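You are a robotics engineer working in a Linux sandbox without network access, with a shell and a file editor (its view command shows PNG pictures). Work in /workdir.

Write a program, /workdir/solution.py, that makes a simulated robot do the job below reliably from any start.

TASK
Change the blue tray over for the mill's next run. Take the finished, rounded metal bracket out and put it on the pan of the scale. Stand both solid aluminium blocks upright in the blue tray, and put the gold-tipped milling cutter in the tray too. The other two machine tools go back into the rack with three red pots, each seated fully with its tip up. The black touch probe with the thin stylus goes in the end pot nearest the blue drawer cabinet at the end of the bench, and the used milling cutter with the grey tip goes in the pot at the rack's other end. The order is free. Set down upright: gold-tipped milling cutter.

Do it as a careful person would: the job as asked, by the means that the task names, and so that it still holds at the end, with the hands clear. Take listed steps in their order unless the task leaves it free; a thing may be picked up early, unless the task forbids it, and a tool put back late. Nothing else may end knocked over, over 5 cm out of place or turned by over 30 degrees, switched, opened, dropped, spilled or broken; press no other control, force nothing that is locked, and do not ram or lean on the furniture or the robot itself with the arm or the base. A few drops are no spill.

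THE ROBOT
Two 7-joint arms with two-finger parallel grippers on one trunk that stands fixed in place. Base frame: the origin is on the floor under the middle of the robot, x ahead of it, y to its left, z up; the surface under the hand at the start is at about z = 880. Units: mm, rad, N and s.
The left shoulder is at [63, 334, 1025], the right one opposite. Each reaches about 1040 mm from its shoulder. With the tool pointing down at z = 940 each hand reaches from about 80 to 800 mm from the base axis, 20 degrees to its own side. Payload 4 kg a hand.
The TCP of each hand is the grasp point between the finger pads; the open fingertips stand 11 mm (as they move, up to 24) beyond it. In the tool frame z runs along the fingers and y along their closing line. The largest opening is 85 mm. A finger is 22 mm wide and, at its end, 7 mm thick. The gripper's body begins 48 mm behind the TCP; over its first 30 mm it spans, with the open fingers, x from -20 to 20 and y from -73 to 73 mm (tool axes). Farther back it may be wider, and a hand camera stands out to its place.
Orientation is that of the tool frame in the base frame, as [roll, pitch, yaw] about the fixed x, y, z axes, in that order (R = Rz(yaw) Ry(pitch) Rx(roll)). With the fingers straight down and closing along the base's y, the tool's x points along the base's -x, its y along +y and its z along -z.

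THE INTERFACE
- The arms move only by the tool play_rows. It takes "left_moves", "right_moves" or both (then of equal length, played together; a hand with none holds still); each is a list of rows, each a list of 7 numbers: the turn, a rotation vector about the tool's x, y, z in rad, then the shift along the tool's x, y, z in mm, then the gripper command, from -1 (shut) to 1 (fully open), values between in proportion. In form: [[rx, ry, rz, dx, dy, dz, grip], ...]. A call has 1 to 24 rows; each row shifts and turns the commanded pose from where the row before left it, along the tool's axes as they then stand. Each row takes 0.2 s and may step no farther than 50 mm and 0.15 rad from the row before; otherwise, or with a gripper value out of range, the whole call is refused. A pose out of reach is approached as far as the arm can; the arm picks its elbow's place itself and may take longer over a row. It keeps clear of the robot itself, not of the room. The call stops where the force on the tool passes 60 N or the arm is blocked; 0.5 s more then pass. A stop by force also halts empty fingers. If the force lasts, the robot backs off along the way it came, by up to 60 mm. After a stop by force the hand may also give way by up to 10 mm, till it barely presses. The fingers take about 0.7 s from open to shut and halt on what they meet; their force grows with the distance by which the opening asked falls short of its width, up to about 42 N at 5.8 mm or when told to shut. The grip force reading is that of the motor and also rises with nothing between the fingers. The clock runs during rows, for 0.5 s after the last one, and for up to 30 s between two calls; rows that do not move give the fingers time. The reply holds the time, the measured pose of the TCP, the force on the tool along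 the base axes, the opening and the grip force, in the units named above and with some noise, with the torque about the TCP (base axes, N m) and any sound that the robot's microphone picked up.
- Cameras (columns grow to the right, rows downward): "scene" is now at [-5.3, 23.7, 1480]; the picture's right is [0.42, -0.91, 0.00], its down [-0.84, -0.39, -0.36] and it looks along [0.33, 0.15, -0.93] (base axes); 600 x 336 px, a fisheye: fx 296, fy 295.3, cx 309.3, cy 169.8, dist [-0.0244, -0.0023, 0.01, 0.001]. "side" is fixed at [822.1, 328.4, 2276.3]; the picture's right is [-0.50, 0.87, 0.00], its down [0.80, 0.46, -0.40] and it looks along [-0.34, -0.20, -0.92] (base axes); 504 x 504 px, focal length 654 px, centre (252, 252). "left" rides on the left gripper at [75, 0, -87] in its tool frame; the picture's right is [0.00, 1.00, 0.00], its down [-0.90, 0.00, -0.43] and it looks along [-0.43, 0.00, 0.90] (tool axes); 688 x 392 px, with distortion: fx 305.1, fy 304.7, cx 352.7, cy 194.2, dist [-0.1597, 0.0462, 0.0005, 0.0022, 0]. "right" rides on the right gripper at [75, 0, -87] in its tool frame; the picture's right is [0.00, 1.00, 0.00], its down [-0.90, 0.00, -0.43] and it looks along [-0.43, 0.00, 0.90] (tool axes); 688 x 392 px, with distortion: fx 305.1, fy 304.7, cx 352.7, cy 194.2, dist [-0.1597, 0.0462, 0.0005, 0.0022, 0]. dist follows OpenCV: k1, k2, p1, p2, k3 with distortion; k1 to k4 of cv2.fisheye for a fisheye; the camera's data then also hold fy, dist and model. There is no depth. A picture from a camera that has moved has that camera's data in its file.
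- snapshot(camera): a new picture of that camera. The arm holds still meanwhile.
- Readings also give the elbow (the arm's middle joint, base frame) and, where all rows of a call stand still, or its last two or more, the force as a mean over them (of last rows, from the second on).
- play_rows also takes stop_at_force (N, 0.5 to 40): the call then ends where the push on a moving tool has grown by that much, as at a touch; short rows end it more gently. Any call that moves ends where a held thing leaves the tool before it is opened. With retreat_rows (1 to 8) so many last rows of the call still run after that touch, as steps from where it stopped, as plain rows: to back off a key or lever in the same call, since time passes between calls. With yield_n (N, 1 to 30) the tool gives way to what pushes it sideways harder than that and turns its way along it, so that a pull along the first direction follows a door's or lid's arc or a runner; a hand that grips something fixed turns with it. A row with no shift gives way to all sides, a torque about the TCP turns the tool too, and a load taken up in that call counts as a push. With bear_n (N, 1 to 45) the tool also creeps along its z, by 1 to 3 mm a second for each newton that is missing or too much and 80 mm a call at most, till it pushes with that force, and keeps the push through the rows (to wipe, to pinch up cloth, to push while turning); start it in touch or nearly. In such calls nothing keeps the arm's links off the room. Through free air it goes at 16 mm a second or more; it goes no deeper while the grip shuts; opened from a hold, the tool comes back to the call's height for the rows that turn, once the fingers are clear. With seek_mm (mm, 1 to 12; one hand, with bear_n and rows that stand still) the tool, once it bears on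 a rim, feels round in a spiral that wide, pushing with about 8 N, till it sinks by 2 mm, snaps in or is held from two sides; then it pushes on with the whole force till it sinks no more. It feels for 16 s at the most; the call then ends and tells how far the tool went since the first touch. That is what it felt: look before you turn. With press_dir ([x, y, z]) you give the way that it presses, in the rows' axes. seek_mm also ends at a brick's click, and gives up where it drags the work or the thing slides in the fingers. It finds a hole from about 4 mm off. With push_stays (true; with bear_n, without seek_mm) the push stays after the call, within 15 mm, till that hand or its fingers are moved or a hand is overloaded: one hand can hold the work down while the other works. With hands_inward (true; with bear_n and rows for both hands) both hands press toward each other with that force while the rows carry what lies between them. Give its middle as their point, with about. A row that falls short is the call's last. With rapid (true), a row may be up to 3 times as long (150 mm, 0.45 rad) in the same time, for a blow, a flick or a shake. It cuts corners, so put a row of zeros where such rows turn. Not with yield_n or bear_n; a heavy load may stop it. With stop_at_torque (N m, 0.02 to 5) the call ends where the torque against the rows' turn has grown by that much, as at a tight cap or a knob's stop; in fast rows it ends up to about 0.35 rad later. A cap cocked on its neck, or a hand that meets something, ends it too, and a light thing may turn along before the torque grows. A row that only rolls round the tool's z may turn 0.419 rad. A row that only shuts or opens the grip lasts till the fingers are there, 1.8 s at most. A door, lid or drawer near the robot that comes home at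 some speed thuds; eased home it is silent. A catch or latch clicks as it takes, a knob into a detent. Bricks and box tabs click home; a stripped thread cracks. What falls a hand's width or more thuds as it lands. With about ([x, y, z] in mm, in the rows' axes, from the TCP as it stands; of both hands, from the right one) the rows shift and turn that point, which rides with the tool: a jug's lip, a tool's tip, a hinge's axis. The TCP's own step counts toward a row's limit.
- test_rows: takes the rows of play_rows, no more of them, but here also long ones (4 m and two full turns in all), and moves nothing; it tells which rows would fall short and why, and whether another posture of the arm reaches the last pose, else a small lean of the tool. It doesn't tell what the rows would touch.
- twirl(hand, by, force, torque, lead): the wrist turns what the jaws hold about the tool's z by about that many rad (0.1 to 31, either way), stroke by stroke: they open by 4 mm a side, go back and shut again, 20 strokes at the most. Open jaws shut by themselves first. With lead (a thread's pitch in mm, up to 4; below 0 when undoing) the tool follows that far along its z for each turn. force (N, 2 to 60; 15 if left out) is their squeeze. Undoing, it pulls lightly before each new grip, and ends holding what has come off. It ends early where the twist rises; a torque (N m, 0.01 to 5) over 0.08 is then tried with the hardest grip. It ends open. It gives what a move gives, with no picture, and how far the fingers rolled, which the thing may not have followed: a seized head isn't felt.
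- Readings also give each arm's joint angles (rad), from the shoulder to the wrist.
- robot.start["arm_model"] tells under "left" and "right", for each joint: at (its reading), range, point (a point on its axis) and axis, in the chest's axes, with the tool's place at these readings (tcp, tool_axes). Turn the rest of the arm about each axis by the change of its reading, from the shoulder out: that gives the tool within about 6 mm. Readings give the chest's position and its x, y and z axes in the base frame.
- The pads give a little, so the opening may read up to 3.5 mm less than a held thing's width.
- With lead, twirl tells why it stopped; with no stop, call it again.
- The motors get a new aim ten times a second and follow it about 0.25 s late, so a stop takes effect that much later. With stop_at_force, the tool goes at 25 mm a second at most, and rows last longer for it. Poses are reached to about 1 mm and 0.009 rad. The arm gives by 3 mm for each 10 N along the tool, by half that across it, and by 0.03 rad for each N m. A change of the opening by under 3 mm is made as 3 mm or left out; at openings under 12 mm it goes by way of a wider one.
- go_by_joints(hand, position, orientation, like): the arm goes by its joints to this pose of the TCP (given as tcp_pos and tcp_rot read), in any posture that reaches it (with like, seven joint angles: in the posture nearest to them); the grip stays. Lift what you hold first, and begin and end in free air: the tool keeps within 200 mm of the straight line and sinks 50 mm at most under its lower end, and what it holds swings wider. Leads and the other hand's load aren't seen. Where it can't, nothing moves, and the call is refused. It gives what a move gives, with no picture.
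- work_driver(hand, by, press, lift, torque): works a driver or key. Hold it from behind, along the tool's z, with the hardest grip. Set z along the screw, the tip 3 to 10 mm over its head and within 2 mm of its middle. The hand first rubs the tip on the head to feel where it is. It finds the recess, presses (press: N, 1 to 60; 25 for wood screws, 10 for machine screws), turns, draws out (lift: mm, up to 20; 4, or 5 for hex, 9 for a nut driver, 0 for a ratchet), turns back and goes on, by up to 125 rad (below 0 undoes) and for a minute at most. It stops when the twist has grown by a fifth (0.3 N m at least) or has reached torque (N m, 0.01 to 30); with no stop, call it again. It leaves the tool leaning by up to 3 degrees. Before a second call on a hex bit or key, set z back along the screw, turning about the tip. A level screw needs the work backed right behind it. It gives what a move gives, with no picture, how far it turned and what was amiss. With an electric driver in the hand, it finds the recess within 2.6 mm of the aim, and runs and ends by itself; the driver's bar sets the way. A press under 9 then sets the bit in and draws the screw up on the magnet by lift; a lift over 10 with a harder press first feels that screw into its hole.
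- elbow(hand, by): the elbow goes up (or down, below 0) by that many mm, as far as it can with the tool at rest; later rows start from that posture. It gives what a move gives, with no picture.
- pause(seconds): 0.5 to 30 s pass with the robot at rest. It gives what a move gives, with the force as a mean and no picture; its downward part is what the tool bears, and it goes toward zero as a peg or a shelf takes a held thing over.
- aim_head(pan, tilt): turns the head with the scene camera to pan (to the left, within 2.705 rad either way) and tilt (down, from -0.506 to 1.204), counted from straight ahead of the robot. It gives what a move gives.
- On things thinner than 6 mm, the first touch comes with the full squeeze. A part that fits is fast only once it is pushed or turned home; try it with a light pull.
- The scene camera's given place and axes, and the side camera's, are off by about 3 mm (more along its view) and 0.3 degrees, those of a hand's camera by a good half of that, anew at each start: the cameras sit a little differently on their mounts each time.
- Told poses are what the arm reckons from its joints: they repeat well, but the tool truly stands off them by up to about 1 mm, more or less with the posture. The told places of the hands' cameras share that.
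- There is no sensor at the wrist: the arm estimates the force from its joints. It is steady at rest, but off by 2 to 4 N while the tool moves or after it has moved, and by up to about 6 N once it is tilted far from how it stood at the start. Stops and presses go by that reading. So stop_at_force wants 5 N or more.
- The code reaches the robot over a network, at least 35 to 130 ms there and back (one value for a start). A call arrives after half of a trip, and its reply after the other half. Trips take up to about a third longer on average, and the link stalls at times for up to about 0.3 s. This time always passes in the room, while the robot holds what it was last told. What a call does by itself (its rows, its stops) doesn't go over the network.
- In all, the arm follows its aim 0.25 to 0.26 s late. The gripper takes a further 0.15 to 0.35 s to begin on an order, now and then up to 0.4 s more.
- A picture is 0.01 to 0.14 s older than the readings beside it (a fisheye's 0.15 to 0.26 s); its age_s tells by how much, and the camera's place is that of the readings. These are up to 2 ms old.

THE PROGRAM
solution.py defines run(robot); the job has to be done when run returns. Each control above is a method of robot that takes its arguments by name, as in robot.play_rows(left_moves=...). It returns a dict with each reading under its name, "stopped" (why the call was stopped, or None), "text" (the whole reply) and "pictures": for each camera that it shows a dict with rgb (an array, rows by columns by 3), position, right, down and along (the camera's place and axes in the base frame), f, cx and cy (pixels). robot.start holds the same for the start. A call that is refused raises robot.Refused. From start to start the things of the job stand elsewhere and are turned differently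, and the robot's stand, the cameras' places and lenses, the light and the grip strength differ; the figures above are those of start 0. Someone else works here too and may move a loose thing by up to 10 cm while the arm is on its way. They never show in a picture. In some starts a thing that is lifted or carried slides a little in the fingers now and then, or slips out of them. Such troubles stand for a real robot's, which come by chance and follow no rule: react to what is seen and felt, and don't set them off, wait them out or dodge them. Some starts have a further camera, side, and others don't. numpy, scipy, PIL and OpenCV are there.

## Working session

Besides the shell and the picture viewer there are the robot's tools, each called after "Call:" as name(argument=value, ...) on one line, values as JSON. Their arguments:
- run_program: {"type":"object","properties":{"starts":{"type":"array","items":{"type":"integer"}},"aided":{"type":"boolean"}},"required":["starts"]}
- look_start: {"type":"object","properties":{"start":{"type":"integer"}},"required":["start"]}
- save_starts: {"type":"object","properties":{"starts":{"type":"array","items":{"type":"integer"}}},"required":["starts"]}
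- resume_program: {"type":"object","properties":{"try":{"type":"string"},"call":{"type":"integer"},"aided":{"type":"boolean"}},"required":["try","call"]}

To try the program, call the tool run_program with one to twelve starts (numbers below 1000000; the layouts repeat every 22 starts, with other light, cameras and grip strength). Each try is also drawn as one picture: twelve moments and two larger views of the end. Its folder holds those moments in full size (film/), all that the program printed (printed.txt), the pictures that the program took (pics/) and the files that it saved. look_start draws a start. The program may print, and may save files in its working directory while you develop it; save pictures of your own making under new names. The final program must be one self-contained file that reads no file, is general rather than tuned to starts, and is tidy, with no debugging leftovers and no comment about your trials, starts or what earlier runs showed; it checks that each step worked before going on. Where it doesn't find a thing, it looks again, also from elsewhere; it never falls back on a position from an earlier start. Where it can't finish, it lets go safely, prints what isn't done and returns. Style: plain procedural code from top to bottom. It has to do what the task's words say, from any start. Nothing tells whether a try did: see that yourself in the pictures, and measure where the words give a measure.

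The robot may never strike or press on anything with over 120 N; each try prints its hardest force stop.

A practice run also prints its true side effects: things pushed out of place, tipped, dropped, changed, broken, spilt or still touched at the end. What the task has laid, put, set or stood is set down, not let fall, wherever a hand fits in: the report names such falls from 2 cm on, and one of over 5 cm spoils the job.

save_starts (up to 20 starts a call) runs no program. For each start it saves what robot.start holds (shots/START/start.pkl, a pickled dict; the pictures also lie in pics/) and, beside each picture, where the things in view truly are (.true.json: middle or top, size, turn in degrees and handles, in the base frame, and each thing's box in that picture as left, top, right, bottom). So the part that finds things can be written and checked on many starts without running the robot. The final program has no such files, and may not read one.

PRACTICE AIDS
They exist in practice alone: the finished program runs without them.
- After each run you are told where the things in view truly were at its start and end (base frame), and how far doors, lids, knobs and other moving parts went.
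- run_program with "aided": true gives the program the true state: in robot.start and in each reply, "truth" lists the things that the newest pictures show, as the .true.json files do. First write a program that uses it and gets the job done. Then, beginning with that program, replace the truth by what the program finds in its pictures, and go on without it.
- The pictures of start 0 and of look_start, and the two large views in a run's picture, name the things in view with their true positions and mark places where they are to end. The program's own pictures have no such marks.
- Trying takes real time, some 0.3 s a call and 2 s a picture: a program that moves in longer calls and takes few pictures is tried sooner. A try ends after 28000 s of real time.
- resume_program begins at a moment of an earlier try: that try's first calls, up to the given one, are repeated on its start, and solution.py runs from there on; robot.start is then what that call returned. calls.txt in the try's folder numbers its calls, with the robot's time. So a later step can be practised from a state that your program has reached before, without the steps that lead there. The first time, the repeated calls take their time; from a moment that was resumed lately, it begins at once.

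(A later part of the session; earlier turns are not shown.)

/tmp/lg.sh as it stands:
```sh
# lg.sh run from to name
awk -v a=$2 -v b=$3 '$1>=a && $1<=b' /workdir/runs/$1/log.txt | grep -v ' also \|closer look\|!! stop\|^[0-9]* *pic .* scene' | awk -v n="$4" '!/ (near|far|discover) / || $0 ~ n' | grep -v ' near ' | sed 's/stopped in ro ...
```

Call:
run_program(starts=[300,301,302,303,304,305,306,307,308,309,310,311])

```text
start 300: the program ran to its end; ended at 632 s after 238 calls; force stops 0; side effects: none; picture: runs/019_start300/film.png
truly, at the start (base frame, mm): milled bracket middle [675.0, -200.0, 932.0], turned 90.0 degrees; parts scale pan top [685.0, 330.0, 985.0], turned 90.0 degrees; aluminium block middle [421.0, 115.0, 930.0], turned 91.0 degrees; parts tray top [675.0, -200.0, 884.0], turned 92.0 degrees; aluminium block middle [563.0, 37.0, 930.0], turned 85.0 degrees; used milling cutter middle [906.0, -171.0, 951.0], turned -116.0 degrees; right tool rack pot top [390.0, -80.0, 892.0], turned 90.0 degrees; touch probe middle [853.0, -45.0, 958.0], turned -139.0 degrees; left tool rack pot top [390.0, -320.0, 892.0], turned 90.0 degrees; gold-tipped milling cutter middle [390.0, -200.0, 964.0], turned 90.0 degrees; oil brush middle [430.0, -550.0, 979.0], turned 90.0 degrees; parts tray middle [675.0, -200.0, 910.0], turned 92.0 degrees; brush pot middle [430.0, -550.0, 935.0], turned 90.0 degrees
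truly, at the end (base frame, mm): milled bracket middle [703.0, 269.0, 1033.0], turned 60.0 degrees; parts scale pan top [685.0, 330.0, 985.0], turned 90.0 degrees; aluminium block middle [674.0, -294.0, 934.0], turned 2.0 degrees; parts tray top [675.0, -200.0, 884.0], turned 92.0 degrees; aluminium block middle [657.0, -100.0, 934.0], turned 2.0 degrees; used milling cutter middle [391.0, -78.0, 964.0], turned -25.0 degrees; right tool rack pot top [390.0, -80.0, 892.0], turned 90.0 degrees; touch probe middle [391.0, -320.0, 971.0], turned 131.0 degrees; left tool rack pot top [390.0, -320.0, 892.0], turned 90.0 degrees; gold-tipped milling cutter middle [678.0, -197.0, 955.0], turned 91.0 degrees; oil brush middle [430.0, -550.0, 979.0], turned 90.0 degrees; brush pot middle [430.0, -550.0, 935.0], turned 90.0 degrees
truly, parts that move: parts scale tare button slides from 0 (shut) to 2 (open) mm: -0 at the start, -0 to -0 on the way, -0 at the end; height gauge slider slides from 0 (shut) to 160 (open) mm: 2.3 at the start, 2.3 to 2.3 on the way, 2.3 at the end
The tray is changed over.
sim 632 s, real 1161 s, 42 pictures brr brl fir ser gor usr prr

start 301: the program ran to its end; ended at 1416 s after 653 calls; force stops 0; side effects: none; picture: runs/019_start301/film.png
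truly, at the start (base frame, mm): milled bracket middle [470.0, -150.0, 932.0], turned 90.0 degrees; parts scale pan top [480.0, 380.0, 985.0], turned 90.0 degrees; aluminium block middle [255.0, 115.0, 930.0], turned 90.0 degrees; parts tray top [470.0, -150.0, 884.0], turned 92.0 degrees; aluminium block middle [425.0, 115.0, 930.0], turned 90.0 degrees; used milling cutter middle [650.0, -100.0, 951.0], turned 90.0 degrees; right tool rack pot top [240.0, -30.0, 892.0], turned 90.0 degrees; touch probe middle [605.0, 115.0, 958.0], turned 90.0 degrees; left tool rack pot top [240.0, -270.0, 892.0], turned 90.0 degrees; gold-tipped milling cutter middle [240.0, -150.0, 964.0], turned 90.0 degrees; parts scale middle [500.0, 380.0, 1090.0], turned 90.0 degrees; parts tray middle [470.0, -150.0, 910.0], turned 92.0 degrees; oil brush middle [280.0, -500.0, 979.0], turned 90.0 degrees; brush pot middle [280.0, -500.0, 935.0], turned 90.0 degrees
truly, at the end (base frame, mm): milled bracket middle [479.0, 378.0, 1033.0], turned 92.0 degrees; parts scale pan top [480.0, 380.0, 985.0], turned 90.0 degrees; aluminium block middle [472.0, -50.0, 934.0], turned 2.0 degrees; parts tray top [470.0, -150.0, 884.0], turned 92.0 degrees; aluminium block middle [480.0, -246.0, 934.0], turned 2.0 degrees; used milling cutter middle [252.0, -53.0, 995.0], turned 61.0 degrees; right tool rack pot top [240.0, -30.0, 892.0], turned 90.0 degrees; touch probe middle [605.0, 115.0, 958.0], turned 90.0 degrees; left tool rack pot top [240.0, -270.0, 892.0], turned 90.0 degrees; gold-tipped milling cutter middle [240.0, -150.0, 964.0], turned 90.0 degrees; oil brush middle [280.0, -500.0, 979.0], turned 90.0 degrees; measuring jug middle [300.0, -700.0, 952.0], turned 110.0 degrees;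 brush pot middle [280.0, -500.0, 935.0], turned 90.0 degrees; lid middle [310.0, -910.0, 1063.0], turned 90.0 degrees
truly, parts that move: height gauge slider slides from 0 (shut) to 160 (open) mm: 0.5 at the start, 0.5 to 0.5 on the way, 0.5 at the end; parts scale tare button slides from 0 (shut) to 2 (open) mm: -0 at the start, -0 to -0 on the way, -0 at the end
356    !! stop move stopped in row 7 (left hand): the held thing left the tool; the commanded pose is now the measured one
356    !! lost used [653.82 -98.47 949.81   0.    -0.     0.  ]
413    !! stop move stopped in row 6 (left hand): the held thing left the tool; the commanded pose is now the measured one
413    !! lost used [242.79 -27.7  995.32  -1.05  -0.    -0.  ]
416    !! lost used [241.69 -28.5  946.82  -1.05  -0.    -0.  ]
716    !! stop move stopped in row 8 (left hand): the held thing left the tool; the commanded pose is now the measured one
716    !! lost used [259.56 -64.96 974.99  -1.04  -0.02   0.02]
Not done: used, probe, gold
sim 1416 s, real 1746 s, 143 pictures brl fir ser ser usl usl usl usl usl usl usl usr usl usl usl usl usl usl usr usl usr usl usl usl

start 302: the program ran to its end; ended at 1011 s after 374 calls; force stops 0; side effects: none; picture: runs/019_start302/film.png
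truly, at the start (base frame, mm): milled bracket middle [527.0, -50.0, 932.0], turned 90.0 degrees; parts scale pan top [537.0, 480.0, 985.0], turned 90.0 degrees; aluminium block middle [291.0, 416.0, 930.0], turned 124.0 degrees; parts tray top [527.0, -50.0, 884.0], turned 92.0 degrees; aluminium block middle [499.0, 242.0, 930.0], turned 27.0 degrees; used milling cutter middle [755.0, 21.0, 951.0], turned 103.0 degrees; right tool rack pot top [240.0, 70.0, 892.0], turned 90.0 degrees; touch probe middle [671.0, 275.0, 958.0], turned 179.0 degrees; left tool rack pot top [240.0, -170.0, 892.0], turned 90.0 degrees; gold-tipped milling cutter middle [240.0, -50.0, 964.0], turned 90.0 degrees; parts tray middle [527.0, -50.0, 910.0], turned 92.0 degrees; oil dish middle [450.0, -380.0, 898.0], turned 90.0 degrees; parts scale middle [557.0, 480.0, 1090.0], turned 90.0 degrees; oil brush middle [280.0, -400.0, 979.0], turned 90.0 degrees
truly, at the end (base frame, mm): milled bracket middle [540.0, 475.0, 1033.0], turned 90.0 degrees; parts scale pan top [537.0, 480.0, 985.0], turned 90.0 degrees; aluminium block middle [532.0, -150.0, 934.0], turned -1.0 degrees; parts tray top [536.0, -52.0, 884.0], turned 90.0 degrees; aluminium block middle [535.0, 42.0, 934.0], turned 0.0 degrees; used milling cutter middle [241.0, 71.0, 964.0], turned -10.0 degrees; right tool rack pot top [240.0, 70.0, 892.0], turned 90.0 degrees; touch probe middle [240.0, -168.0, 971.0], turned 29.0 degrees; left tool rack pot top [240.0, -170.0, 892.0], turned 90.0 degrees; gold-tipped milling cutter middle [537.0, -50.0, 955.0], turned 90.0 degrees; lid middle [310.0, -810.0, 1063.0], turned 90.0 degrees; measuring jug middle [300.0, -600.0, 952.0], turned 110.0 degrees; oil brush middle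 [280.0, -400.0, 979.0], turned 90.0 degrees; coolant concentrate bottle middle [310.0, -810.0, 974.0], turned 90.0 degrees; brush pot middle [280.0, -400.0, 935.0], turned 90.0 degrees
truly, parts that move: height gauge slider slides from 0 (shut) to 160 (open) mm: 2.3 at the start, 2.3 to 2.3 on the way, 2.3 at the end; parts scale tare button slides from 0 (shut) to 2 (open) mm: -0 at the start, -0 to -0 on the way, -0 at the end
204    !! stop move stopped in row 7 (left hand): the held thing left the tool; the commanded pose is now the measured one
204    !! lost used [756.06  26.17 945.11   0.     0.     0.  ]
269    !! stop move stopped in row 10 (left hand): the held thing left the tool; the commanded pose is now the measured one
269    !! lost used [255.64  67.02 972.22  -2.04   0.     0.01]
318      !! fallen used score 0.45 share 1.00 [340.61  70.83 900.18   0.01   1.07   0.  ]
379      !! swing used score 0.31 share 0.74 [377.48  73.76 974.6   -0.01   0.33  -0.01]
646    !! stop move stopped in row 6 (left hand): the held thing left the tool; the commanded pose is now the measured one
646    !! lost second block [497.68 247.4  940.9    0.47   0.     0.  ]
718    !! stop move stopped in row 8 (left hand): the held thing left the tool; the commanded pose is now the measured one
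718    !! lost second block [493.06 252.95 966.1    0.47   0.    -0.  ]
The tray is changed over.
sim 1011 s, real 1479 s, 67 pictures brl usl usl usl usl fil fir sel sel sel gol prl

start 303: the program ran to its end; ended at 520 s after 210 calls; force stops 0; side effects: none; picture: runs/019_start303/film.png
truly, at the start (base frame, mm): milled bracket middle [567.0, -200.0, 932.0], turned 90.0 degrees; parts scale pan top [577.0, 330.0, 985.0], turned 90.0 degrees; aluminium block middle [290.0, 139.0, 930.0], turned 43.0 degrees; parts tray top [567.0, -200.0, 884.0], turned 92.0 degrees; aluminium block middle [454.0, 65.0, 930.0], turned -179.0 degrees; used milling cutter middle [753.0, -130.0, 951.0], turned -178.0 degrees; right tool rack pot top [290.0, -80.0, 892.0], turned 90.0 degrees; touch probe middle [641.0, 62.0, 958.0], turned 169.0 degrees; left tool rack pot top [290.0, -320.0, 892.0], turned 90.0 degrees; gold-tipped milling cutter middle [290.0, -200.0, 964.0], turned 90.0 degrees; parts tray middle [567.0, -200.0, 910.0], turned 92.0 degrees; oil brush middle [330.0, -550.0, 979.0], turned 90.0 degrees; brush pot middle [330.0, -550.0, 935.0], turned 90.0 degrees; parts scale middle [597.0, 330.0, 1090.0], turned 90.0 degrees; oil dish middle [500.0, -530.0, 898.0], turned 90.0 degrees
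truly, at the end (base frame, mm): milled bracket middle [571.0, 323.0, 1033.0], turned -89.0 degrees; parts scale pan top [577.0, 330.0, 985.0], turned 90.0 degrees; aluminium block middle [566.0, -102.0, 934.0], turned 2.0 degrees; parts tray top [567.0, -200.0, 884.0], turned 92.0 degrees; aluminium block middle [570.0, -297.0, 934.0], turned -177.0 degrees; used milling cutter middle [289.0, -79.0, 964.0], turned 152.0 degrees; right tool rack pot top [290.0, -80.0, 892.0], turned 90.0 degrees; touch probe middle [291.0, -318.0, 971.0], turned 109.0 degrees; left tool rack pot top [290.0, -320.0, 892.0], turned 90.0 degrees; gold-tipped milling cutter middle [566.0, -200.0, 955.0], turned 92.0 degrees; oil brush middle [330.0, -550.0, 979.0], turned 90.0 degrees; brush pot middle [330.0, -550.0, 935.0], turned 90.0 degrees; measuring jug middle [350.0, -750.0, 952.0], turned 110.0 degrees
truly, parts that move: height gauge slider slides from 0 (shut) to 160 (open) mm: 2.3 at the start, 2.3 to 2.3 on the way, 2.3 at the end; parts scale tare button slides from 0 (shut) to 2 (open) mm: -0 at the start, -0 to -0 on the way, -0 at the end
The tray is changed over.
sim 520 s, real 877 s, 38 pictures brl fir ser usr prl gor

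start 304: the program ran to its end; ended at 549 s after 208 calls; force stops 0; side effects: none; picture: runs/019_start304/film.png
truly, at the start (base frame, mm): milled bracket middle [522.0, -100.0, 932.0], turned 90.0 degrees; parts scale pan top [532.0, 430.0, 985.0], turned 90.0 degrees; aluminium block middle [249.0, 231.0, 930.0], turned -73.0 degrees; parts tray top [522.0, -100.0, 884.0], turned 92.0 degrees; aluminium block middle [407.0, 169.0, 930.0], turned -172.0 degrees; used milling cutter middle [701.0, 28.0, 951.0], turned -180.0 degrees; right tool rack pot top [240.0, 20.0, 892.0], turned 90.0 degrees; touch probe middle [630.0, 146.0, 958.0], turned -62.0 degrees; left tool rack pot top [240.0, -220.0, 892.0], turned 90.0 degrees; gold-tipped milling cutter middle [240.0, -100.0, 964.0], turned 90.0 degrees; parts tray middle [522.0, -100.0, 910.0], turned 92.0 degrees; oil brush middle [280.0, -450.0, 979.0], turned 90.0 degrees; brush pot middle [280.0, -450.0, 935.0], turned 90.0 degrees; oil dish middle [450.0, -430.0, 898.0], turned 90.0 degrees; parts scale middle [552.0, 430.0, 1090.0], turned 90.0 degrees
truly, at the end (base frame, mm): milled bracket middle [534.0, 425.0, 1033.0], turned 119.0 degrees; parts scale pan top [532.0, 430.0, 985.0], turned 90.0 degrees; aluminium block middle [526.0, -200.0, 934.0], turned -179.0 degrees; parts tray top [522.0, -100.0, 884.0], turned 92.0 degrees; aluminium block middle [517.0, -3.0, 934.0], turned -178.0 degrees; used milling cutter middle [240.0, 21.0, 964.0], turned 120.0 degrees; right tool rack pot top [240.0, 20.0, 892.0], turned 90.0 degrees; touch probe middle [240.0, -221.0, 971.0], turned 58.0 degrees; left tool rack pot top [240.0, -220.0, 892.0], turned 90.0 degrees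; gold-tipped milling cutter middle [518.0, -116.0, 955.0], turned -1.0 degrees; measuring jug middle [300.0, -650.0, 952.0], turned 110.0 degrees; oil brush middle [280.0, -450.0, 979.0], turned 90.0 degrees; lid middle [310.0, -860.0, 1063.0], turned 90.0 degrees; brush pot middle [280.0, -450.0, 935.0], turned 90.0 degrees; coolant concentrate bottle middle [310.0, -860.0, 974.0], turned 90.0 degrees
truly, parts that move: parts scale tare button slides from 0 (shut) to 2 (open) mm: -0 at the start, -0 to -0 on the way, -0 at the end; height gauge slider slides from 0 (shut) to 160 (open) mm: 2.3 at the start, 2.3 to 2.3 on the way, 2.3 at the end
499    !! tray moved
The tray is changed over.
sim 549 s, real 940 s, 40 pictures brl fil ser usl prr gor

start 305: the program ran to its end; ended at 584 s after 248 calls; force stops 0; side effects: none; picture: runs/019_start305/film.png
truly, at the start (base frame, mm): milled bracket middle [470.0, -49.0, 932.0], turned 90.0 degrees; parts scale pan top [480.0, 481.0, 985.0], turned 90.0 degrees; aluminium block middle [220.0, 324.0, 930.0], turned 83.0 degrees; parts tray top [470.0, -49.0, 884.0], turned 92.0 degrees; aluminium block middle [373.0, 195.0, 930.0], turned 35.0 degrees; used milling cutter middle [737.0, -49.0, 951.0], turned -13.0 degrees; right tool rack pot top [240.0, -30.0, 892.0], turned 90.0 degrees; touch probe middle [650.0, 139.0, 958.0], turned 35.0 degrees; left tool rack pot top [240.0, -270.0, 892.0], turned 90.0 degrees; gold-tipped milling cutter middle [240.0, -150.0, 964.0], turned 90.0 degrees; oil brush middle [280.0, -500.0, 979.0], turned 90.0 degrees; brush pot middle [280.0, -500.0, 935.0], turned 90.0 degrees; oil dish middle [450.0, -480.0, 898.0], turned 90.0 degrees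; parts scale middle [500.0, 481.0, 1090.0], turned 90.0 degrees; parts tray middle [470.0, -49.0, 910.0], turned 92.0 degrees; measuring jug middle [300.0, -700.0, 952.0], turned 110.0 degrees
truly, at the end (base frame, mm): milled bracket middle [473.0, 480.0, 1033.0], turned 91.0 degrees; parts scale pan top [480.0, 481.0, 985.0], turned 90.0 degrees; aluminium block middle [453.0, 53.0, 934.0], turned 2.0 degrees; parts tray top [470.0, -49.0, 884.0], turned 92.0 degrees; aluminium block middle [453.0, -142.0, 934.0], turned 2.0 degrees; used milling cutter middle [240.0, -30.0, 964.0], turned -73.0 degrees; right tool rack pot top [240.0, -30.0, 892.0], turned 90.0 degrees; touch probe middle [241.0, -271.0, 971.0], turned 123.0 degrees; left tool rack pot top [240.0, -270.0, 892.0], turned 90.0 degrees; gold-tipped milling cutter middle [512.0, -44.0, 955.0], turned 97.0 degrees; oil brush middle [280.0, -500.0, 979.0], turned 90.0 degrees; measuring jug middle [300.0, -700.0, 952.0], turned 110.0 degrees; brush pot middle [280.0, -500.0, 935.0], turned 90.0 degrees; lid middle [310.0, -910.0, 1063.0], turned 90.0 degrees
truly, parts that move: height gauge slider slides from 0 (shut) to 160 (open) mm: 2.3 at the start, 2.3 to 2.3 on the way, 2.3 at the end; parts scale tare button slides from 0 (shut) to 2 (open) mm: -0 at the start, -0 to -0 on the way, -0 at the end
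196    !! stop move stopped in row 8 (right hand): the held thing left the tool; the commanded pose is now the measured one
196    !! lost first block [378.45 191.2  958.13   0.6   -0.    -0.01]
250    !! tray moved
331    !! tray moved
The tray is changed over.
sim 584 s, real 949 s, 45 pictures brl fir fir sel usl prr gol

start 306: the program ran to its end; ended at 779 s after 281 calls; force stops 0; side effects: none; picture: runs/019_start306/film.png
truly, at the start (base frame, mm): milled bracket middle [470.0, -47.0, 932.0], turned 90.0 degrees; parts scale pan top [480.0, 483.0, 985.0], turned 90.0 degrees; aluminium block middle [235.0, 359.0, 930.0], turned 89.0 degrees; parts tray top [470.0, -47.0, 884.0], turned 92.0 degrees; aluminium block middle [361.0, 216.0, 930.0], turned -100.0 degrees; used milling cutter middle [663.0, 75.0, 951.0], turned -20.0 degrees; right tool rack pot top [240.0, 20.0, 892.0], turned 90.0 degrees; touch probe middle [557.0, 238.0, 958.0], turned -65.0 degrees; left tool rack pot top [240.0, -220.0, 892.0], turned 90.0 degrees; gold-tipped milling cutter middle [240.0, -100.0, 964.0], turned 90.0 degrees; parts tray middle [470.0, -47.0, 910.0], turned 92.0 degrees; parts scale middle [500.0, 483.0, 1090.0], turned 90.0 degrees; oil brush middle [280.0, -450.0, 979.0], turned 90.0 degrees
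truly, at the end (base frame, mm): milled bracket middle [459.0, 426.0, 1033.0], turned 120.0 degrees; parts scale pan top [480.0, 483.0, 985.0], turned 90.0 degrees; aluminium block middle [469.0, 49.0, 934.0], turned 2.0 degrees; parts tray top [470.0, -47.0, 884.0], turned 92.0 degrees; aluminium block middle [470.0, -145.0, 934.0], turned -178.0 degrees; used milling cutter middle [241.0, 20.0, 964.0], turned -52.0 degrees; right tool rack pot top [240.0, 20.0, 892.0], turned 90.0 degrees; touch probe middle [678.0, 293.0, 906.0], turned -79.0 degrees; left tool rack pot top [240.0, -220.0, 892.0], turned 90.0 degrees; gold-tipped milling cutter middle [510.0, -48.0, 955.0], turned 92.0 degrees; measuring jug middle [300.0, -650.0, 952.0], turned 110.0 degrees; oil brush middle [280.0, -450.0, 979.0], turned 90.0 degrees; lid middle [310.0, -860.0, 1063.0], turned 90.0 degrees; brush pot middle [280.0, -450.0, 935.0], turned 90.0 degrees; coolant concentrate bottle middle [310.0, -860.0, 974.0], turned 90.0 degrees
truly, parts that move: height gauge slider slides from 0 (shut) to 160 (open) mm: 2.3 at the start, 2.3 to 2.3 on the way, 2.3 at the end; parts scale tare button slides from 0 (shut) to 2 (open) mm: -0 at the start, -0 to -0 on the way, -0 at the end
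332    !! stop move stopped in row 6 (left hand): the held thing left the tool; the commanded pose is now the measured one
332    !! lost used [663.37  72.71 941.9    0.    -0.    -0.  ]
402    !! lost used [ 240.71   18.77 1014.36   -1.58   -0.     -0.  ]
406    !! lost used [239.31  17.77 954.76  -1.58  -0.    -0.  ]
407    !! lost used [238.61  18.67 954.66  -1.58  -0.    -0.  ]
469    !! stop move stopped in row 10 (right hand): the held thing left the tool; the commanded pose is now the measured one
469    !! lost probe [ 557.13  238.65 1002.      0.     -0.      0.  ]
518      !! fallen probe score 0.13 share 0.81 [528.31 271.04 919.09   0.36   1.72   0.  ]
553      !! fallen probe score 0.51 share 1.00 [606.08 272.87 920.47   0.26   1.75   0.  ]
Not done: probe
sim 778 s, real 1253 s, 63 pictures brl fil ser usl usl prr gor prl prl prl prl prl prl prl prl prl prl prl prl prl prl prl prl prl

start 307: the program ran to its end; ended at 579 s after 234 calls; force stops 0; side effects: none; picture: runs/019_start307/film.png
truly, at the start (base frame, mm): milled bracket middle [601.0, -250.0, 932.0], turned 90.0 degrees; parts scale pan top [611.0, 280.0, 985.0], turned 90.0 degrees; aluminium block middle [436.0, -170.0, 930.0], turned 87.0 degrees; parts tray top [601.0, -250.0, 884.0], turned 92.0 degrees; aluminium block middle [541.0, 24.0, 930.0], turned -48.0 degrees; used milling cutter middle [813.0, -213.0, 951.0], turned -29.0 degrees; right tool rack pot top [290.0, -130.0, 892.0], turned 90.0 degrees; touch probe middle [794.0, -44.0, 958.0], turned 61.0 degrees; left tool rack pot top [290.0, -370.0, 892.0], turned 90.0 degrees; gold-tipped milling cutter middle [290.0, -250.0, 964.0], turned 90.0 degrees; parts tray middle [601.0, -250.0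, 910.0], turned 92.0 degrees; parts scale middle [631.0, 280.0, 1090.0], turned 90.0 degrees; oil brush middle [330.0, -600.0, 979.0], turned 90.0 degrees; brush pot middle [330.0, -600.0, 935.0], turned 90.0 degrees; oil dish middle [500.0, -580.0, 898.0], turned 90.0 degrees
truly, at the end (base frame, mm): milled bracket middle [631.0, 220.0, 1033.0], turned -120.0 degrees; parts scale pan top [611.0, 280.0, 985.0], turned 90.0 degrees; aluminium block middle [605.0, -348.0, 934.0], turned 2.0 degrees; parts tray top [601.0, -250.0, 884.0], turned 92.0 degrees; aluminium block middle [598.0, -153.0, 934.0], turned -178.0 degrees; used milling cutter middle [291.0, -130.0, 964.0], turned -88.0 degrees; touch probe middle [290.0, -370.0, 971.0], turned 121.0 degrees; left tool rack pot top [290.0, -370.0, 892.0], turned 90.0 degrees; gold-tipped milling cutter middle [558.0, -250.0, 955.0], turned 92.0 degrees; oil brush middle [330.0, -600.0, 979.0], turned 90.0 degrees; brush pot middle [330.0, -600.0, 935.0], turned 90.0 degrees; measuring jug middle [350.0, -800.0, 952.0], turned 110.0 degrees
truly, parts that move: parts scale tare button slides from 0 (shut) to 2 (open) mm: -0 at the start, -0 to -0 on the way, -0 at the end; height gauge slider slides from 0 (shut) to 160 (open) mm: 2.3 at the start, 2.3 to 2.3 on the way, 2.3 at the end
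The tray is changed over.
sim 579 s, real 930 s, 42 pictures brr fir usr prr sel ser gol

start 308: the program ran to its end; ended at 621 s after 262 calls; force stops 0; side effects: none; picture: runs/019_start308/film.png
truly, at the start (base frame, mm): milled bracket middle [470.0, -146.0, 932.0], turned 90.0 degrees; parts scale pan top [480.0, 384.0, 985.0], turned 90.0 degrees; aluminium block middle [304.0, 106.0, 930.0], turned 43.0 degrees; parts tray top [470.0, -146.0, 884.0], turned 92.0 degrees; aluminium block middle [503.0, 125.0, 930.0], turned 38.0 degrees; used milling cutter middle [656.0, -162.0, 951.0], turned -65.0 degrees; right tool rack pot top [240.0, -80.0, 892.0], turned 90.0 degrees; touch probe middle [625.0, 21.0, 958.0], turned -171.0 degrees; left tool rack pot top [240.0, -320.0, 892.0], turned 90.0 degrees; gold-tipped milling cutter middle [240.0, -200.0, 964.0], turned 90.0 degrees; parts tray middle [470.0, -146.0, 910.0], turned 92.0 degrees; parts scale middle [500.0, 384.0, 1090.0], turned 90.0 degrees; oil brush middle [280.0, -550.0, 979.0], turned 90.0 degrees; brush pot middle [280.0, -550.0, 935.0], turned 90.0 degrees; oil dish middle [450.0, -530.0, 898.0], turned 90.0 degrees
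truly, at the end (base frame, mm): milled bracket middle [481.0, 384.0, 1033.0], turned 90.0 degrees; parts scale pan top [480.0, 384.0, 985.0], turned 90.0 degrees; aluminium block middle [475.0, -247.0, 934.0], turned 2.0 degrees; aluminium block middle [465.0, -47.0, 934.0], turned 2.0 degrees; used milling cutter middle [241.0, -81.0, 964.0], turned -96.0 degrees; right tool rack pot top [240.0, -80.0, 892.0], turned 90.0 degrees; touch probe middle [240.0, -321.0, 971.0], turned 99.0 degrees; left tool rack pot top [240.0, -320.0, 892.0], turned 90.0 degrees; gold-tipped milling cutter middle [430.0, -146.0, 955.0], turned 32.0 degrees; oil brush middle [280.0, -550.0, 979.0], turned 90.0 degrees; brush pot middle [280.0, -550.0, 935.0], turned 90.0 degrees; measuring jug middle [300.0, -750.0, 952.0], turned 110.0 degrees; lid middle [310.0, -960.0, 1063.0], turned 90.0 degrees
truly, parts that move: height gauge slider slides from 0 (shut) to 160 (open) mm: 2.3 at the start, 2.3 to 2.3 on the way, 2.3 at the end; parts scale tare button slides from 0 (shut) to 2 (open) mm: -0 at the start, -0 to -0 on the way, -0 at the end
259    !! tray moved
The tray is changed over.
sim 620 s, real 965 s, 45 pictures brl fir sel ser usl prl gor

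start 309: the program ran to its end; ended at 513 s after 210 calls; force stops 0; side effects: none; picture: runs/019_start309/film.png
truly, at the start (base frame, mm): milled bracket middle [470.0, -83.0, 932.0], turned 90.0 degrees; parts scale pan top [480.0, 447.0, 985.0], turned 90.0 degrees; aluminium block middle [214.0, 128.0, 930.0], turned -85.0 degrees; parts tray top [470.0, -83.0, 884.0], turned 92.0 degrees; aluminium block middle [456.0, 148.0, 930.0], turned 0.0 degrees; used milling cutter middle [704.0, -9.0, 951.0], turned 100.0 degrees; right tool rack pot top [240.0, -30.0, 892.0], turned 90.0 degrees; touch probe middle [634.0, 192.0, 958.0], turned 151.0 degrees; left tool rack pot top [240.0, -270.0, 892.0], turned 90.0 degrees; gold-tipped milling cutter middle [240.0, -150.0, 964.0], turned 90.0 degrees; parts tray middle [470.0, -83.0, 910.0], turned 92.0 degrees; parts scale middle [500.0, 447.0, 1090.0], turned 90.0 degrees; oil brush middle [280.0, -500.0, 979.0], turned 90.0 degrees
truly, at the end (base frame, mm): milled bracket middle [482.0, 444.0, 1033.0], turned 90.0 degrees; parts scale pan top [480.0, 447.0, 985.0], turned 90.0 degrees; aluminium block middle [474.0, -181.0, 934.0], turned 2.0 degrees; parts tray top [470.0, -83.0, 884.0], turned 92.0 degrees; aluminium block middle [468.0, 18.0, 934.0], turned 2.0 degrees; used milling cutter middle [240.0, -30.0, 964.0], turned 100.0 degrees; right tool rack pot top [240.0, -30.0, 892.0], turned 90.0 degrees; touch probe middle [241.0, -270.0, 971.0], turned 0.0 degrees; left tool rack pot top [240.0, -270.0, 892.0], turned 90.0 degrees; gold-tipped milling cutter middle [508.0, -80.0, 955.0], turned 31.0 degrees; oil brush middle [280.0, -500.0, 979.0], turned 90.0 degrees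; measuring jug middle [300.0, -700.0, 952.0], turned 110.0 degrees; brush pot middle [280.0, -500.0, 935.0], turned 90.0 degrees; lid middle [310.0, -910.0, 1063.0], turned 90.0 degrees
truly, parts that move: height gauge slider slides from 0 (shut) to 160 (open) mm: 2.3 at the start, 2.3 to 2.3 on the way, 2.3 at the end; parts scale tare button slides from 0 (shut) to 2 (open) mm: -0 at the start, -0 to -0 on the way, -0 at the end
The tray is changed over.
sim 512 s, real 862 s, 38 pictures brl fil ser usl prl gor

start 310: the program ran to its end; ended at 682 s after 274 calls; force stops 0; side effects: none; picture: runs/019_start310/film.png
truly, at the start (base frame, mm): milled bracket middle [570.0, -148.0, 932.0], turned 90.0 degrees; parts scale pan top [580.0, 382.0, 985.0], turned 90.0 degrees; aluminium block middle [418.0, 55.0, 930.0], turned 3.0 degrees; parts tray top [570.0, -148.0, 884.0], turned 92.0 degrees; aluminium block middle [563.0, 125.0, 930.0], turned 64.0 degrees; used milling cutter middle [745.0, -133.0, 951.0], turned 123.0 degrees; right tool rack pot top [340.0, -80.0, 892.0], turned 90.0 degrees; touch probe middle [703.0, 94.0, 958.0], turned -50.0 degrees; left tool rack pot top [340.0, -320.0, 892.0], turned 90.0 degrees; gold-tipped milling cutter middle [340.0, -200.0, 964.0], turned 90.0 degrees; oil brush middle [380.0, -550.0, 979.0], turned 90.0 degrees; brush pot middle [380.0, -550.0, 935.0], turned 90.0 degrees; measuring jug middle [400.0, -750.0, 952.0], turned 110.0 degrees; oil dish middle [550.0, -530.0, 898.0], turned 90.0 degrees; parts scale middle [600.0, 382.0, 1090.0], turned 90.0 degrees; lid middle [410.0, -960.0, 1063.0], turned 90.0 degrees
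truly, at the end (base frame, mm): milled bracket middle [580.0, 376.0, 1033.0], turned -89.0 degrees; parts scale pan top [580.0, 382.0, 985.0], turned 90.0 degrees; aluminium block middle [573.0, -245.0, 934.0], turned 2.0 degrees; aluminium block middle [568.0, -52.0, 934.0], turned 2.0 degrees; used milling cutter middle [340.0, -79.0, 964.0], turned 65.0 degrees; right tool rack pot top [340.0, -80.0, 892.0], turned 90.0 degrees; touch probe middle [341.0, -321.0, 971.0], turned -20.0 degrees; left tool rack pot top [340.0, -320.0, 892.0], turned 90.0 degrees; gold-tipped milling cutter middle [531.0, -147.0, 955.0], turned 65.0 degrees; oil brush middle [380.0, -550.0, 979.0], turned 90.0 degrees; brush pot middle [380.0, -550.0, 935.0], turned 90.0 degrees; measuring jug middle [400.0, -750.0, 952.0], turned 110.0 degrees
truly, parts that move: height gauge slider slides from 0 (shut) to 160 (open) mm: 2.3 at the start, 2.3 to 2.3 on the way, 2.3 at the end; parts scale tare button slides from 0 (shut) to 2 (open) mm: -0 at the start, -0 to -0 on the way, -0 at the end
564    !! stop move stopped in row 5 (right hand): the held thing left the tool; the commanded pose is now the measured one
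564    !! lost gold [ 337.63 -203.01  940.91   -0.      0.     -0.01]
The tray is changed over.
sim 681 s, real 1040 s, 46 pictures brl fir sel usr prr gor gor

start 311: the program ran to its end; ended at 532 s after 208 calls; force stops 0; side effects: none; picture: runs/019_start311/film.png
truly, at the start (base frame, mm): milled bracket middle [470.0, 2.0, 932.0], turned 90.0 degrees; parts scale pan top [480.0, 532.0, 985.0], turned 90.0 degrees; aluminium block middle [289.0, 268.0, 930.0], turned -32.0 degrees; parts tray top [470.0, 2.0, 884.0], turned 92.0 degrees; aluminium block middle [446.0, 236.0, 930.0], turned 94.0 degrees; used milling cutter middle [694.0, 55.0, 951.0], turned -5.0 degrees; right tool rack pot top [240.0, 20.0, 892.0], turned 90.0 degrees; touch probe middle [550.0, 254.0, 958.0], turned -143.0 degrees; left tool rack pot top [240.0, -220.0, 892.0], turned 90.0 degrees; gold-tipped milling cutter middle [240.0, -100.0, 964.0], turned 90.0 degrees; parts tray middle [470.0, 2.0, 910.0], turned 92.0 degrees; parts scale middle [500.0, 532.0, 1090.0], turned 90.0 degrees; oil brush middle [280.0, -450.0, 979.0], turned 90.0 degrees; brush pot middle [280.0, -450.0, 935.0], turned 90.0 degrees
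truly, at the end (base frame, mm): milled bracket middle [482.0, 527.0, 1033.0], turned 90.0 degrees; parts scale pan top [480.0, 532.0, 985.0], turned 90.0 degrees; aluminium block middle [474.0, -94.0, 934.0], turned -179.0 degrees; parts tray top [470.0, 2.0, 884.0], turned 92.0 degrees; aluminium block middle [467.0, 99.0, 934.0], turned -179.0 degrees; used milling cutter middle [240.0, 20.0, 964.0], turned -35.0 degrees; right tool rack pot top [240.0, 20.0, 892.0], turned 90.0 degrees; touch probe middle [239.0, -220.0, 971.0], turned -80.0 degrees; left tool rack pot top [240.0, -220.0, 892.0], turned 90.0 degrees; gold-tipped milling cutter middle [427.0, 0.0, 955.0], turned 92.0 degrees; measuring jug middle [300.0, -650.0, 952.0], turned 110.0 degrees; oil brush middle [280.0, -450.0, 979.0], turned 90.0 degrees; lid middle [310.0, -860.0, 1063.0], turned 90.0 degrees; brush pot middle [280.0, -450.0, 935.0], turned 90.0 degrees; coolant concentrate bottle middle [310.0, -860.0, 974.0], turned 90.0 degrees
truly, parts that move: height gauge slider slides from 0 (shut) to 160 (open) mm: 2.3 at the start, 2.3 to 2.3 on the way, 2.3 at the end; parts scale tare button slides from 0 (shut) to 2 (open) mm: -0 at the start, -0 to -0 on the way, -0 at the end
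The tray is changed over.
sim 532 s, real 906 s, 38 pictures brl fil sel usl prr gol
```

```bash
cd /workdir; sh /tmp/lg.sh 019_start301 330 900 used
```

```text
336 pic 23 left look_closely rack
343 pic 24 left look_closely used
343 far used score 0.66 share 1.00 [652.1 -98.21 880. 0. 0. 0. ]
351 down [652.2 -97.5 965.2] F [0.6, 0.7, 1.6] w 85.1 0.1 
351 pic 25 left look_closely used
354 shut [651. -98. 965.8] F [-1.6, -2.3, 1.3] w 43.2 30.5 
356 move [652.2 -97.7 1035.6] F [-1.0, -0.7, 2.5] w 32.8 0.0 STOP7 the held thing left th
356 !! lost used [653.82 -98.47 949.81 0. -0. 0. ]
358 open [652.1 -97.9 1035.5] F [-1.3, -0.3, 2.0] w 64.3 0.0 
361 pic 26 left look_closely used
361 far used score 0.59 share 1.00 [654.49 -99.73 880. 0. 0. 0. ]
372 == used left lean 0.62 [448.65 -64.35 1016. 242.81 -28.98 893. -0.52 0. 0. 4.19] merit 20
385 pic 28 left look_closely rack
392 pic 29 left look_closely used
392 far used score 0.64 share 1.00 [653.69 -99.06 880. 0. 0. 0. ]
400 down [654. -99.1 965.4] F [-0.5, -0.3, 0.6] w 85.1 0.0 
400 pic 30 left look_closely used
403 shut [652.6 -100.8 966.1] F [-0.8, -3.7, 2.3] w 43.2 30.9 
407 move [653. -100.1 1101.2] F [2.0, -1.6, -5.9] w 43.2 31.4 
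409 move [446.1 -65.4 1101.4] F [-0.8, 0.3, -7.1] w 43.2 30.4 
411 move [240.7 -28.8 1102.2] F [0.0, -0.5, -8.3] w 43.2 30.5 
411 pic 31 left look_at_load used
411 load used score 0.56 share 0.83 [241.92 -26.97 1019.22 -1.06 0. 0. ]
411 tip used score 0.42 share 1.00 [243.45 -26.43 1019.22 -1.06 -0.01 0.01]
413 move [241.7 -29.2 1078.3] F [-1.2, -0.3, 2.2] w 32.8 0.1 STOP6 the held thing left th
413 !! lost used [242.79 -27.7 995.32 -1.05 -0. -0. ]
416 move [240.6 -30. 1029.8] F [1.0, -1.3, 1.8] w 0.0 22.3 
416 !! lost used [241.69 -28.5 946.82 -1.05 -0. -0. ]
418 open [240.6 -29.9 1029.5] F [1.0, -1.2, 1.8] w 64.3 0.1 
422 pic 32 left look_closely used
422 far used score 0.50 share 1.00 [254.54 -61.39 893. -1.05 0. 0. ]
433 far used score 0.39 share 1.00 [255.8 -55.03 893. -1.05 0. 0. ]
433 == used left lean 0.62 [248.26 -45.01 957. 241.99 -28.64 893. -1.05 0. 0. 1.94] merit 22
448 pic 34 left look_closely rack
452 pic 35 left look_closely used
452 far used score 0.46 share 1.00 [254.08 -60.84 893. -1.05 0. 0. ]
461 down [254.8 -61.1 977.8] F [-1.2, 0.5, 1.1] w 85.1 0.0 
461 pic 36 left look_closely used
464 pic 37 left look_closely used
464 far used score 0.49 share 1.00 [254.41 -61.1 893. -1.05 0. 0. ]
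472 down [254.6 -62.2 978.3] F [-0.1, -0.6, 0.9] w 85.1 0.1 
472 pic 38 left look_closely used
475 pic 39 left look_closely used
475 far used score 0.45 share 1.00 [253.95 -60.34 893. -1.05 0. 0. ]
483 down [254.7 -60.6 978.3] F [0.5, -1.3, 0.2] w 85.1 0.2 
483 pic 40 left look_closely used
497 far used score 0.39 share 1.00 [255.98 -56.36 893. -1.05 0. 0. ]
508 pic 42 right look_closely used
508 far used score 0.46 share 1.00 [247.71 -60.12 893. -1.05 0. 0. ]
518 == used left lean 0.62 [244.85 -44.38 957. 241.99 -28.64 893. -1.05 0. 0. 1.94] merit 21
532 pic 43 left look_closely rack
536 pic 44 left look_closely used
536 far used score 0.44 share 1.00 [251.95 -59.24 893. -1.05 0. 0. ]
544 down [252.4 -58.5 977.4] F [-1.2, 0.0, 1.1] w 85.1 0.1 
544 pic 45 left look_closely used
547 pic 46 left look_closely used
547 far used score 0.41 share 1.00 [255.43 -61.59 893. -1.05 0. 0. ]
556 down [255.1 -61.9 978.9] F [-1.2, -1.7, -0.3] w 85.1 0.1 
556 pic 47 left look_closely used
558 pic 48 left look_closely used
558 far used score 0.44 share 1.00 [251.28 -58.9 893. -1.05 0. 0. ]
566 down [251.4 -58.7 978.2] F [-2.1, -2.8, 1.2] w 85.1 0.1 
566 pic 49 left look_closely used
580 far used score 0.38 share 1.00 [255.78 -55.06 893. -1.05 0. 0. ]
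590 pic 51 right look_closely used
590 far used score 0.48 share 1.00 [247.12 -61.57 893. -1.05 0. 0. ]
601 == used left lean 0.62 [245.05 -45.42 978. 242.98 -29.31 893. -1.05 0. 0. 2.46] merit 21
614 pic 52 left look_closely rack
619 pic 53 left look_closely used
619 far used score 0.42 share 1.00 [251.32 -61.78 893. -1.05 0. 0. ]
627 down [251.3 -61.4 978.4] F [-1.0, 0.4, 0.4] w 85.1 0.1 
627 pic 54 left look_closely used
630 pic 55 left look_closely used
630 far used score 0.41 share 1.00 [252.08 -59.01 893. -1.05 0. 0. ]
638 down [251.6 -58.8 977.7] F [-2.2, -0.2, 3.2] w 85.1 0.0 
638 pic 56 left look_closely used
641 pic 57 left look_closely used
641 far used score 0.41 share 1.00 [250.9 -59.39 893. -1.05 0. 0. ]
649 down [250.5 -59.8 978.2] F [-0.3, -1.8, 2.0] w 85.1 0.1 
649 pic 58 left look_closely used
663 far used score 0.38 share 1.00 [255.76 -54.69 893. -1.05 0. 0. ]
674 pic 60 right look_closely used
674 far used score 0.49 share 1.00 [247.92 -61.15 893. -1.05 0. 0. ]
684 == used left lean 0.78 [245.4 -45.55 978. 242.89 -29.98 893. -1.57 0. 0. 3.22] merit 18
698 pic 61 left look_closely rack
703 pic 62 left look_closely used
703 far used score 0.38 share 1.00 [248.34 -64.38 893. -1.05 0. 0. ]
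711 down [248.6 -63.8 976.2] F [-1.1, -1.3, 0.6] w 85.1 0.1 
711 pic 63 left look_closely used
714 shut [242.1 -63.2 979.8] F [-9.5, 2.5, 8.4] w 47.2 28.7 
716 move [247.3 -63.6 1061.5] F [-2.1, -1.7, 0.2] w 12.8 30.7 STOP8 the held thing left th
716 !! lost used [259.56 -64.96 974.99 -1.04 -0.02 0.02]
718 open [247.1 -63.7 1061.5] F [-2.7, -2.2, 0.2] w 64.3 0.0 
722 pic 64 left look_closely used
722 far used score 0.46 share 1.00 [253.98 -55.05 893. -1.04 0. 0. ]
734 == used left lean 0.62 [248.31 -42.85 957. 242.64 -30.66 893. -1.05 0. 0. 1.93] merit 22
749 pic 66 left look_closely rack
753 pic 67 left look_closely used
753 far used score 0.41 share 1.00 [240.5 -61.69 893. -1.04 0. 0. ]
763 pic 68 left look_closely used
763 far used score 0.37 share 1.00 [244.7 -59.17 893. -1.04 0. 0. ]
771 down [246.3 -59.1 981.2] F [3.3, 1.5, 12.1] w 85.1 0.0 
771 pic 69 left look_closely used
774 pic 70 left look_closely used
774 far used score 0.42 share 1.00 [244.28 -60.09 893. -1.04 0. 0. ]
782 down [246.2 -60.1 981. ] F [3.4, 3.2, 9.1] w 85.1 0.0 
782 pic 71 left look_closely used
796 == used right lean 0.62 [248.92 -40.9 957. 242.1 -31.33 893. -1.04 0. 0. 1.93] merit 20
811 pic 73 right look_closely rack
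815 pic 74 right look_closely used
815 far used score 0.45 share 1.00 [253.05 -54.25 893. -1.04 0. 0. ]
823 down [252.9 -53.6 978.3] F [0.6, 1.7, 0.0] w 85.1 0.0 
823 pic 75 right look_closely used
826 shut [253. -53.3 978.5] F [0.1, 4.2, 0.1] w 62.4 30.6 
828 open [252.3 -53.6 978.3] F [-0.3, 1.2, -0.6] w 64.3 0.1 
832 pic 76 right look_closely used
832 far used score 0.43 share 0.86 [141.96 -25.94 880. -1.04 0. 0. ]
843 == used left lean 0.62 [253.67 -40.79 957. 242.39 -32. 893. -1.05 0. 0. 1.93] merit 21
858 pic 78 left look_closely rack
862 pic 79 left look_closely used
862 far used score 0.46 share 1.00 [236.3 -57.22 893. -1.04 0. 0. ]
876 == used left lean 0.62 [253.28 -40.63 957. 241.63 -31.66 893. -1.05 0. 0. 1.93] merit 21
891 pic 81 left look_closely rack
895 pic 82 left look_closely used
895 far used score 0.45 share 1.00 [246.6 -67.66 893. -1.04 0. 0. ]
```

View /workdir/runs/019_start301/film.png

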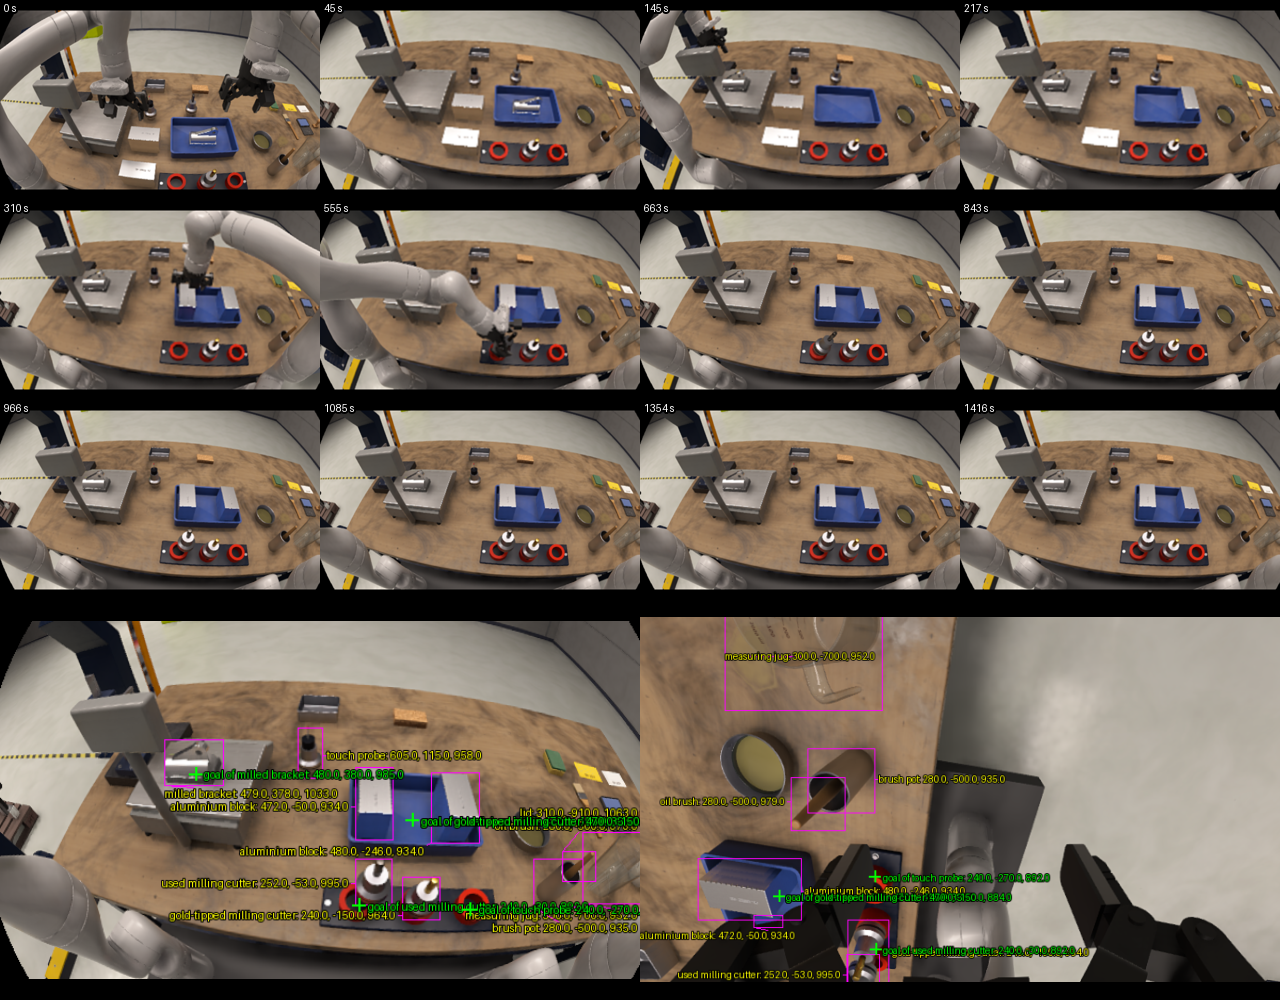

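```bash
cd /workdir; sh /tmp/lg.sh 019_start306 385 700 probe | head -90; grep -h '!! lost\|left the tool' runs/01[0-79]_*/log.txt | grep -c 'left the tool'; ls runs | cut -c1-3 | uniq -c | tr '\n' ' '
```

```text
387 move [663.4 73. 1101.6] F [1.1, -0.7, -9.7] w 42.7 36.4 
390 move [450.3 45.8 1102.9] F [-0.3, 0.8, -7.8] w 42.7 36.8 
393 move [240.1 19.5 1100.6] F [-0.3, 0.7, -9.3] w 42.7 36.6 
393 pic 28 left look_at_load used
393 load used score 0.59 share 0.87 [239.15 19.15 1018.18 -1.58 0. 0. ]
393 tip used score 0.44 share 1.00 [240.97 16.73 1018.18 -1.58 -0.02 0.02]
397 move [240.1 18.7 1028.3] F [0.5, 0.6, -9.5] w 42.7 36.7 
398 move [241.2 18.6 1028.7] F [0.5, 1.2, -9.5] w 42.7 37.0 
402 move [242. 19.5 1096.8] F [1.0, 1.3, -9.9] w 13.2 36.7 
402 !! lost used [240.71 18.77 1014.36 -1.58 -0. -0. ]
402 pic 29 left look_at_load used
402 load used score 0.20 share 0.38 [241.19 21.01 991.22 -1.58 -0. -0. ]
406 !! lost used [239.31 17.77 954.76 -1.58 -0. -0. ]
407 !! lost used [238.61 18.67 954.66 -1.58 -0. -0. ]
409 open [239.8 18.4 1037.3] F [0.4, 0.3, 0.6] w 64.1 0.1 
413 pic 30 left look_closely used
424 == probe right lean 0.62 [399.07 9.53 1020. 239.05 -221.66 893. 2.09 0. 0. 6.64] merit 16
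439 pic 32 right look_closely rack
454 pic 33 right look_closely probe
454 far probe score 0.46 share 1.00 [556.9 239.08 880. 0. 0. 0. ]
463 down [557. 238.8 965.6] F [0.5, -0.6, 1.9] w 85.2 0.0 
463 pic 34 right look_closely probe
466 shut [557. 238.4 965.9] F [-0.1, -2.1, 5.0] w 42.7 36.3 
469 move [556.9 238.1 1087.9] F [-0.1, 1.2, 2.2] w 27.1 0.9 STOP10 the held thing left th
469 !! lost probe [557.13 238.65 1002. 0. -0. 0. ]
471 open [556.5 238.2 1087.9] F [-1.6, -1.1, 2.5] w 63.6 0.1 
475 pic 35 right look_closely probe
475 far probe score 0.24 share 1.00 [605.39 277.59 880. 0. 0. 0. ]
488 far probe score 0.12 share 1.00 [543.33 290.37 880. 0. 0. 0. ]
488 discover probe score 0.28 share 0.97 [517.72 461.06 985. 0. 0. 0. ]
500 pic 37 left look_closely probe
500 far probe score 0.26 share 0.42 [483.88 368.85 985. 0. 0. 0. ]
518 pic 38 left find_dropped probe
518 !! fallen probe score 0.13 share 0.81 [528.31 271.04 919.09 0.36 1.72 0. ]
553 pic 39 left find_dropped probe
553 !! fallen probe score 0.51 share 1.00 [606.08 272.87 920.47 0.26 1.75 0. ]
581 == gold right lean 0.62 [374.93 -72.46 1016. 510.51 -47.6 884. 0.03 0. 0. 5.44] merit 3
611 pic 40 right look_closely gold
620 down [239.4 -99.1 978.6] F [-0.2, 1.5, 3.4] w 85.2 0.0 
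620 pic 41 right look_closely gold
623 shut [239.5 -99.1 978.6] F [0.1, 1.6, 2.3] w 42.7 37.2 
626 move [238.8 -98.2 1102.3] F [-0.1, 1.4, -9.5] w 42.7 36.4 
629 move [374.3 -73. 1101. ] F [0.4, 2.0, -7.5] w 42.7 36.0 
631 move [511.9 -47.1 1102.5] F [-1.0, 1.3, -9.8] w 42.7 36.5 
631 pic 43 right look_at_load gold
631 load gold score 0.64 share 0.84 [511.99 -48.06 1018.72 2.13 0. 0. ]
631 tip gold score 0.41 share 1.00 [513.87 -49.15 1018.73 2.13 0.02 -0.01]
638 move [510.1 -46.3 987.7] F [0.7, 1.5, -6.7] w 42.7 36.5 
639 move [511.3 -46.9 987.8] F [0.3, 0.8, -7.1] w 42.7 36.6 
644 open [510.5 -46.8 969.3] F [0.6, 3.4, -0.7] w 64.3 0.1 
648 pic 44 right look_closely gold
661 == probe left lean [1, 4, 1] None merit -27
668 == probe left lean [1, 4, 1] None merit -35
676 == probe left lean [1, 4, 1] None merit -59
682 == probe left lean [1, 4, 1] None merit -99
689 == probe left lean [1, 4, 1] None merit -155
696 == probe left lean [1, 4, 1] None merit -227
62
      1 002       1 004       1 005       1 006       1 007       1 008       1 009       1 010       3 011      12 012       3 013      12 014       8 015       4 016       4 017       4 018      12 019 
```

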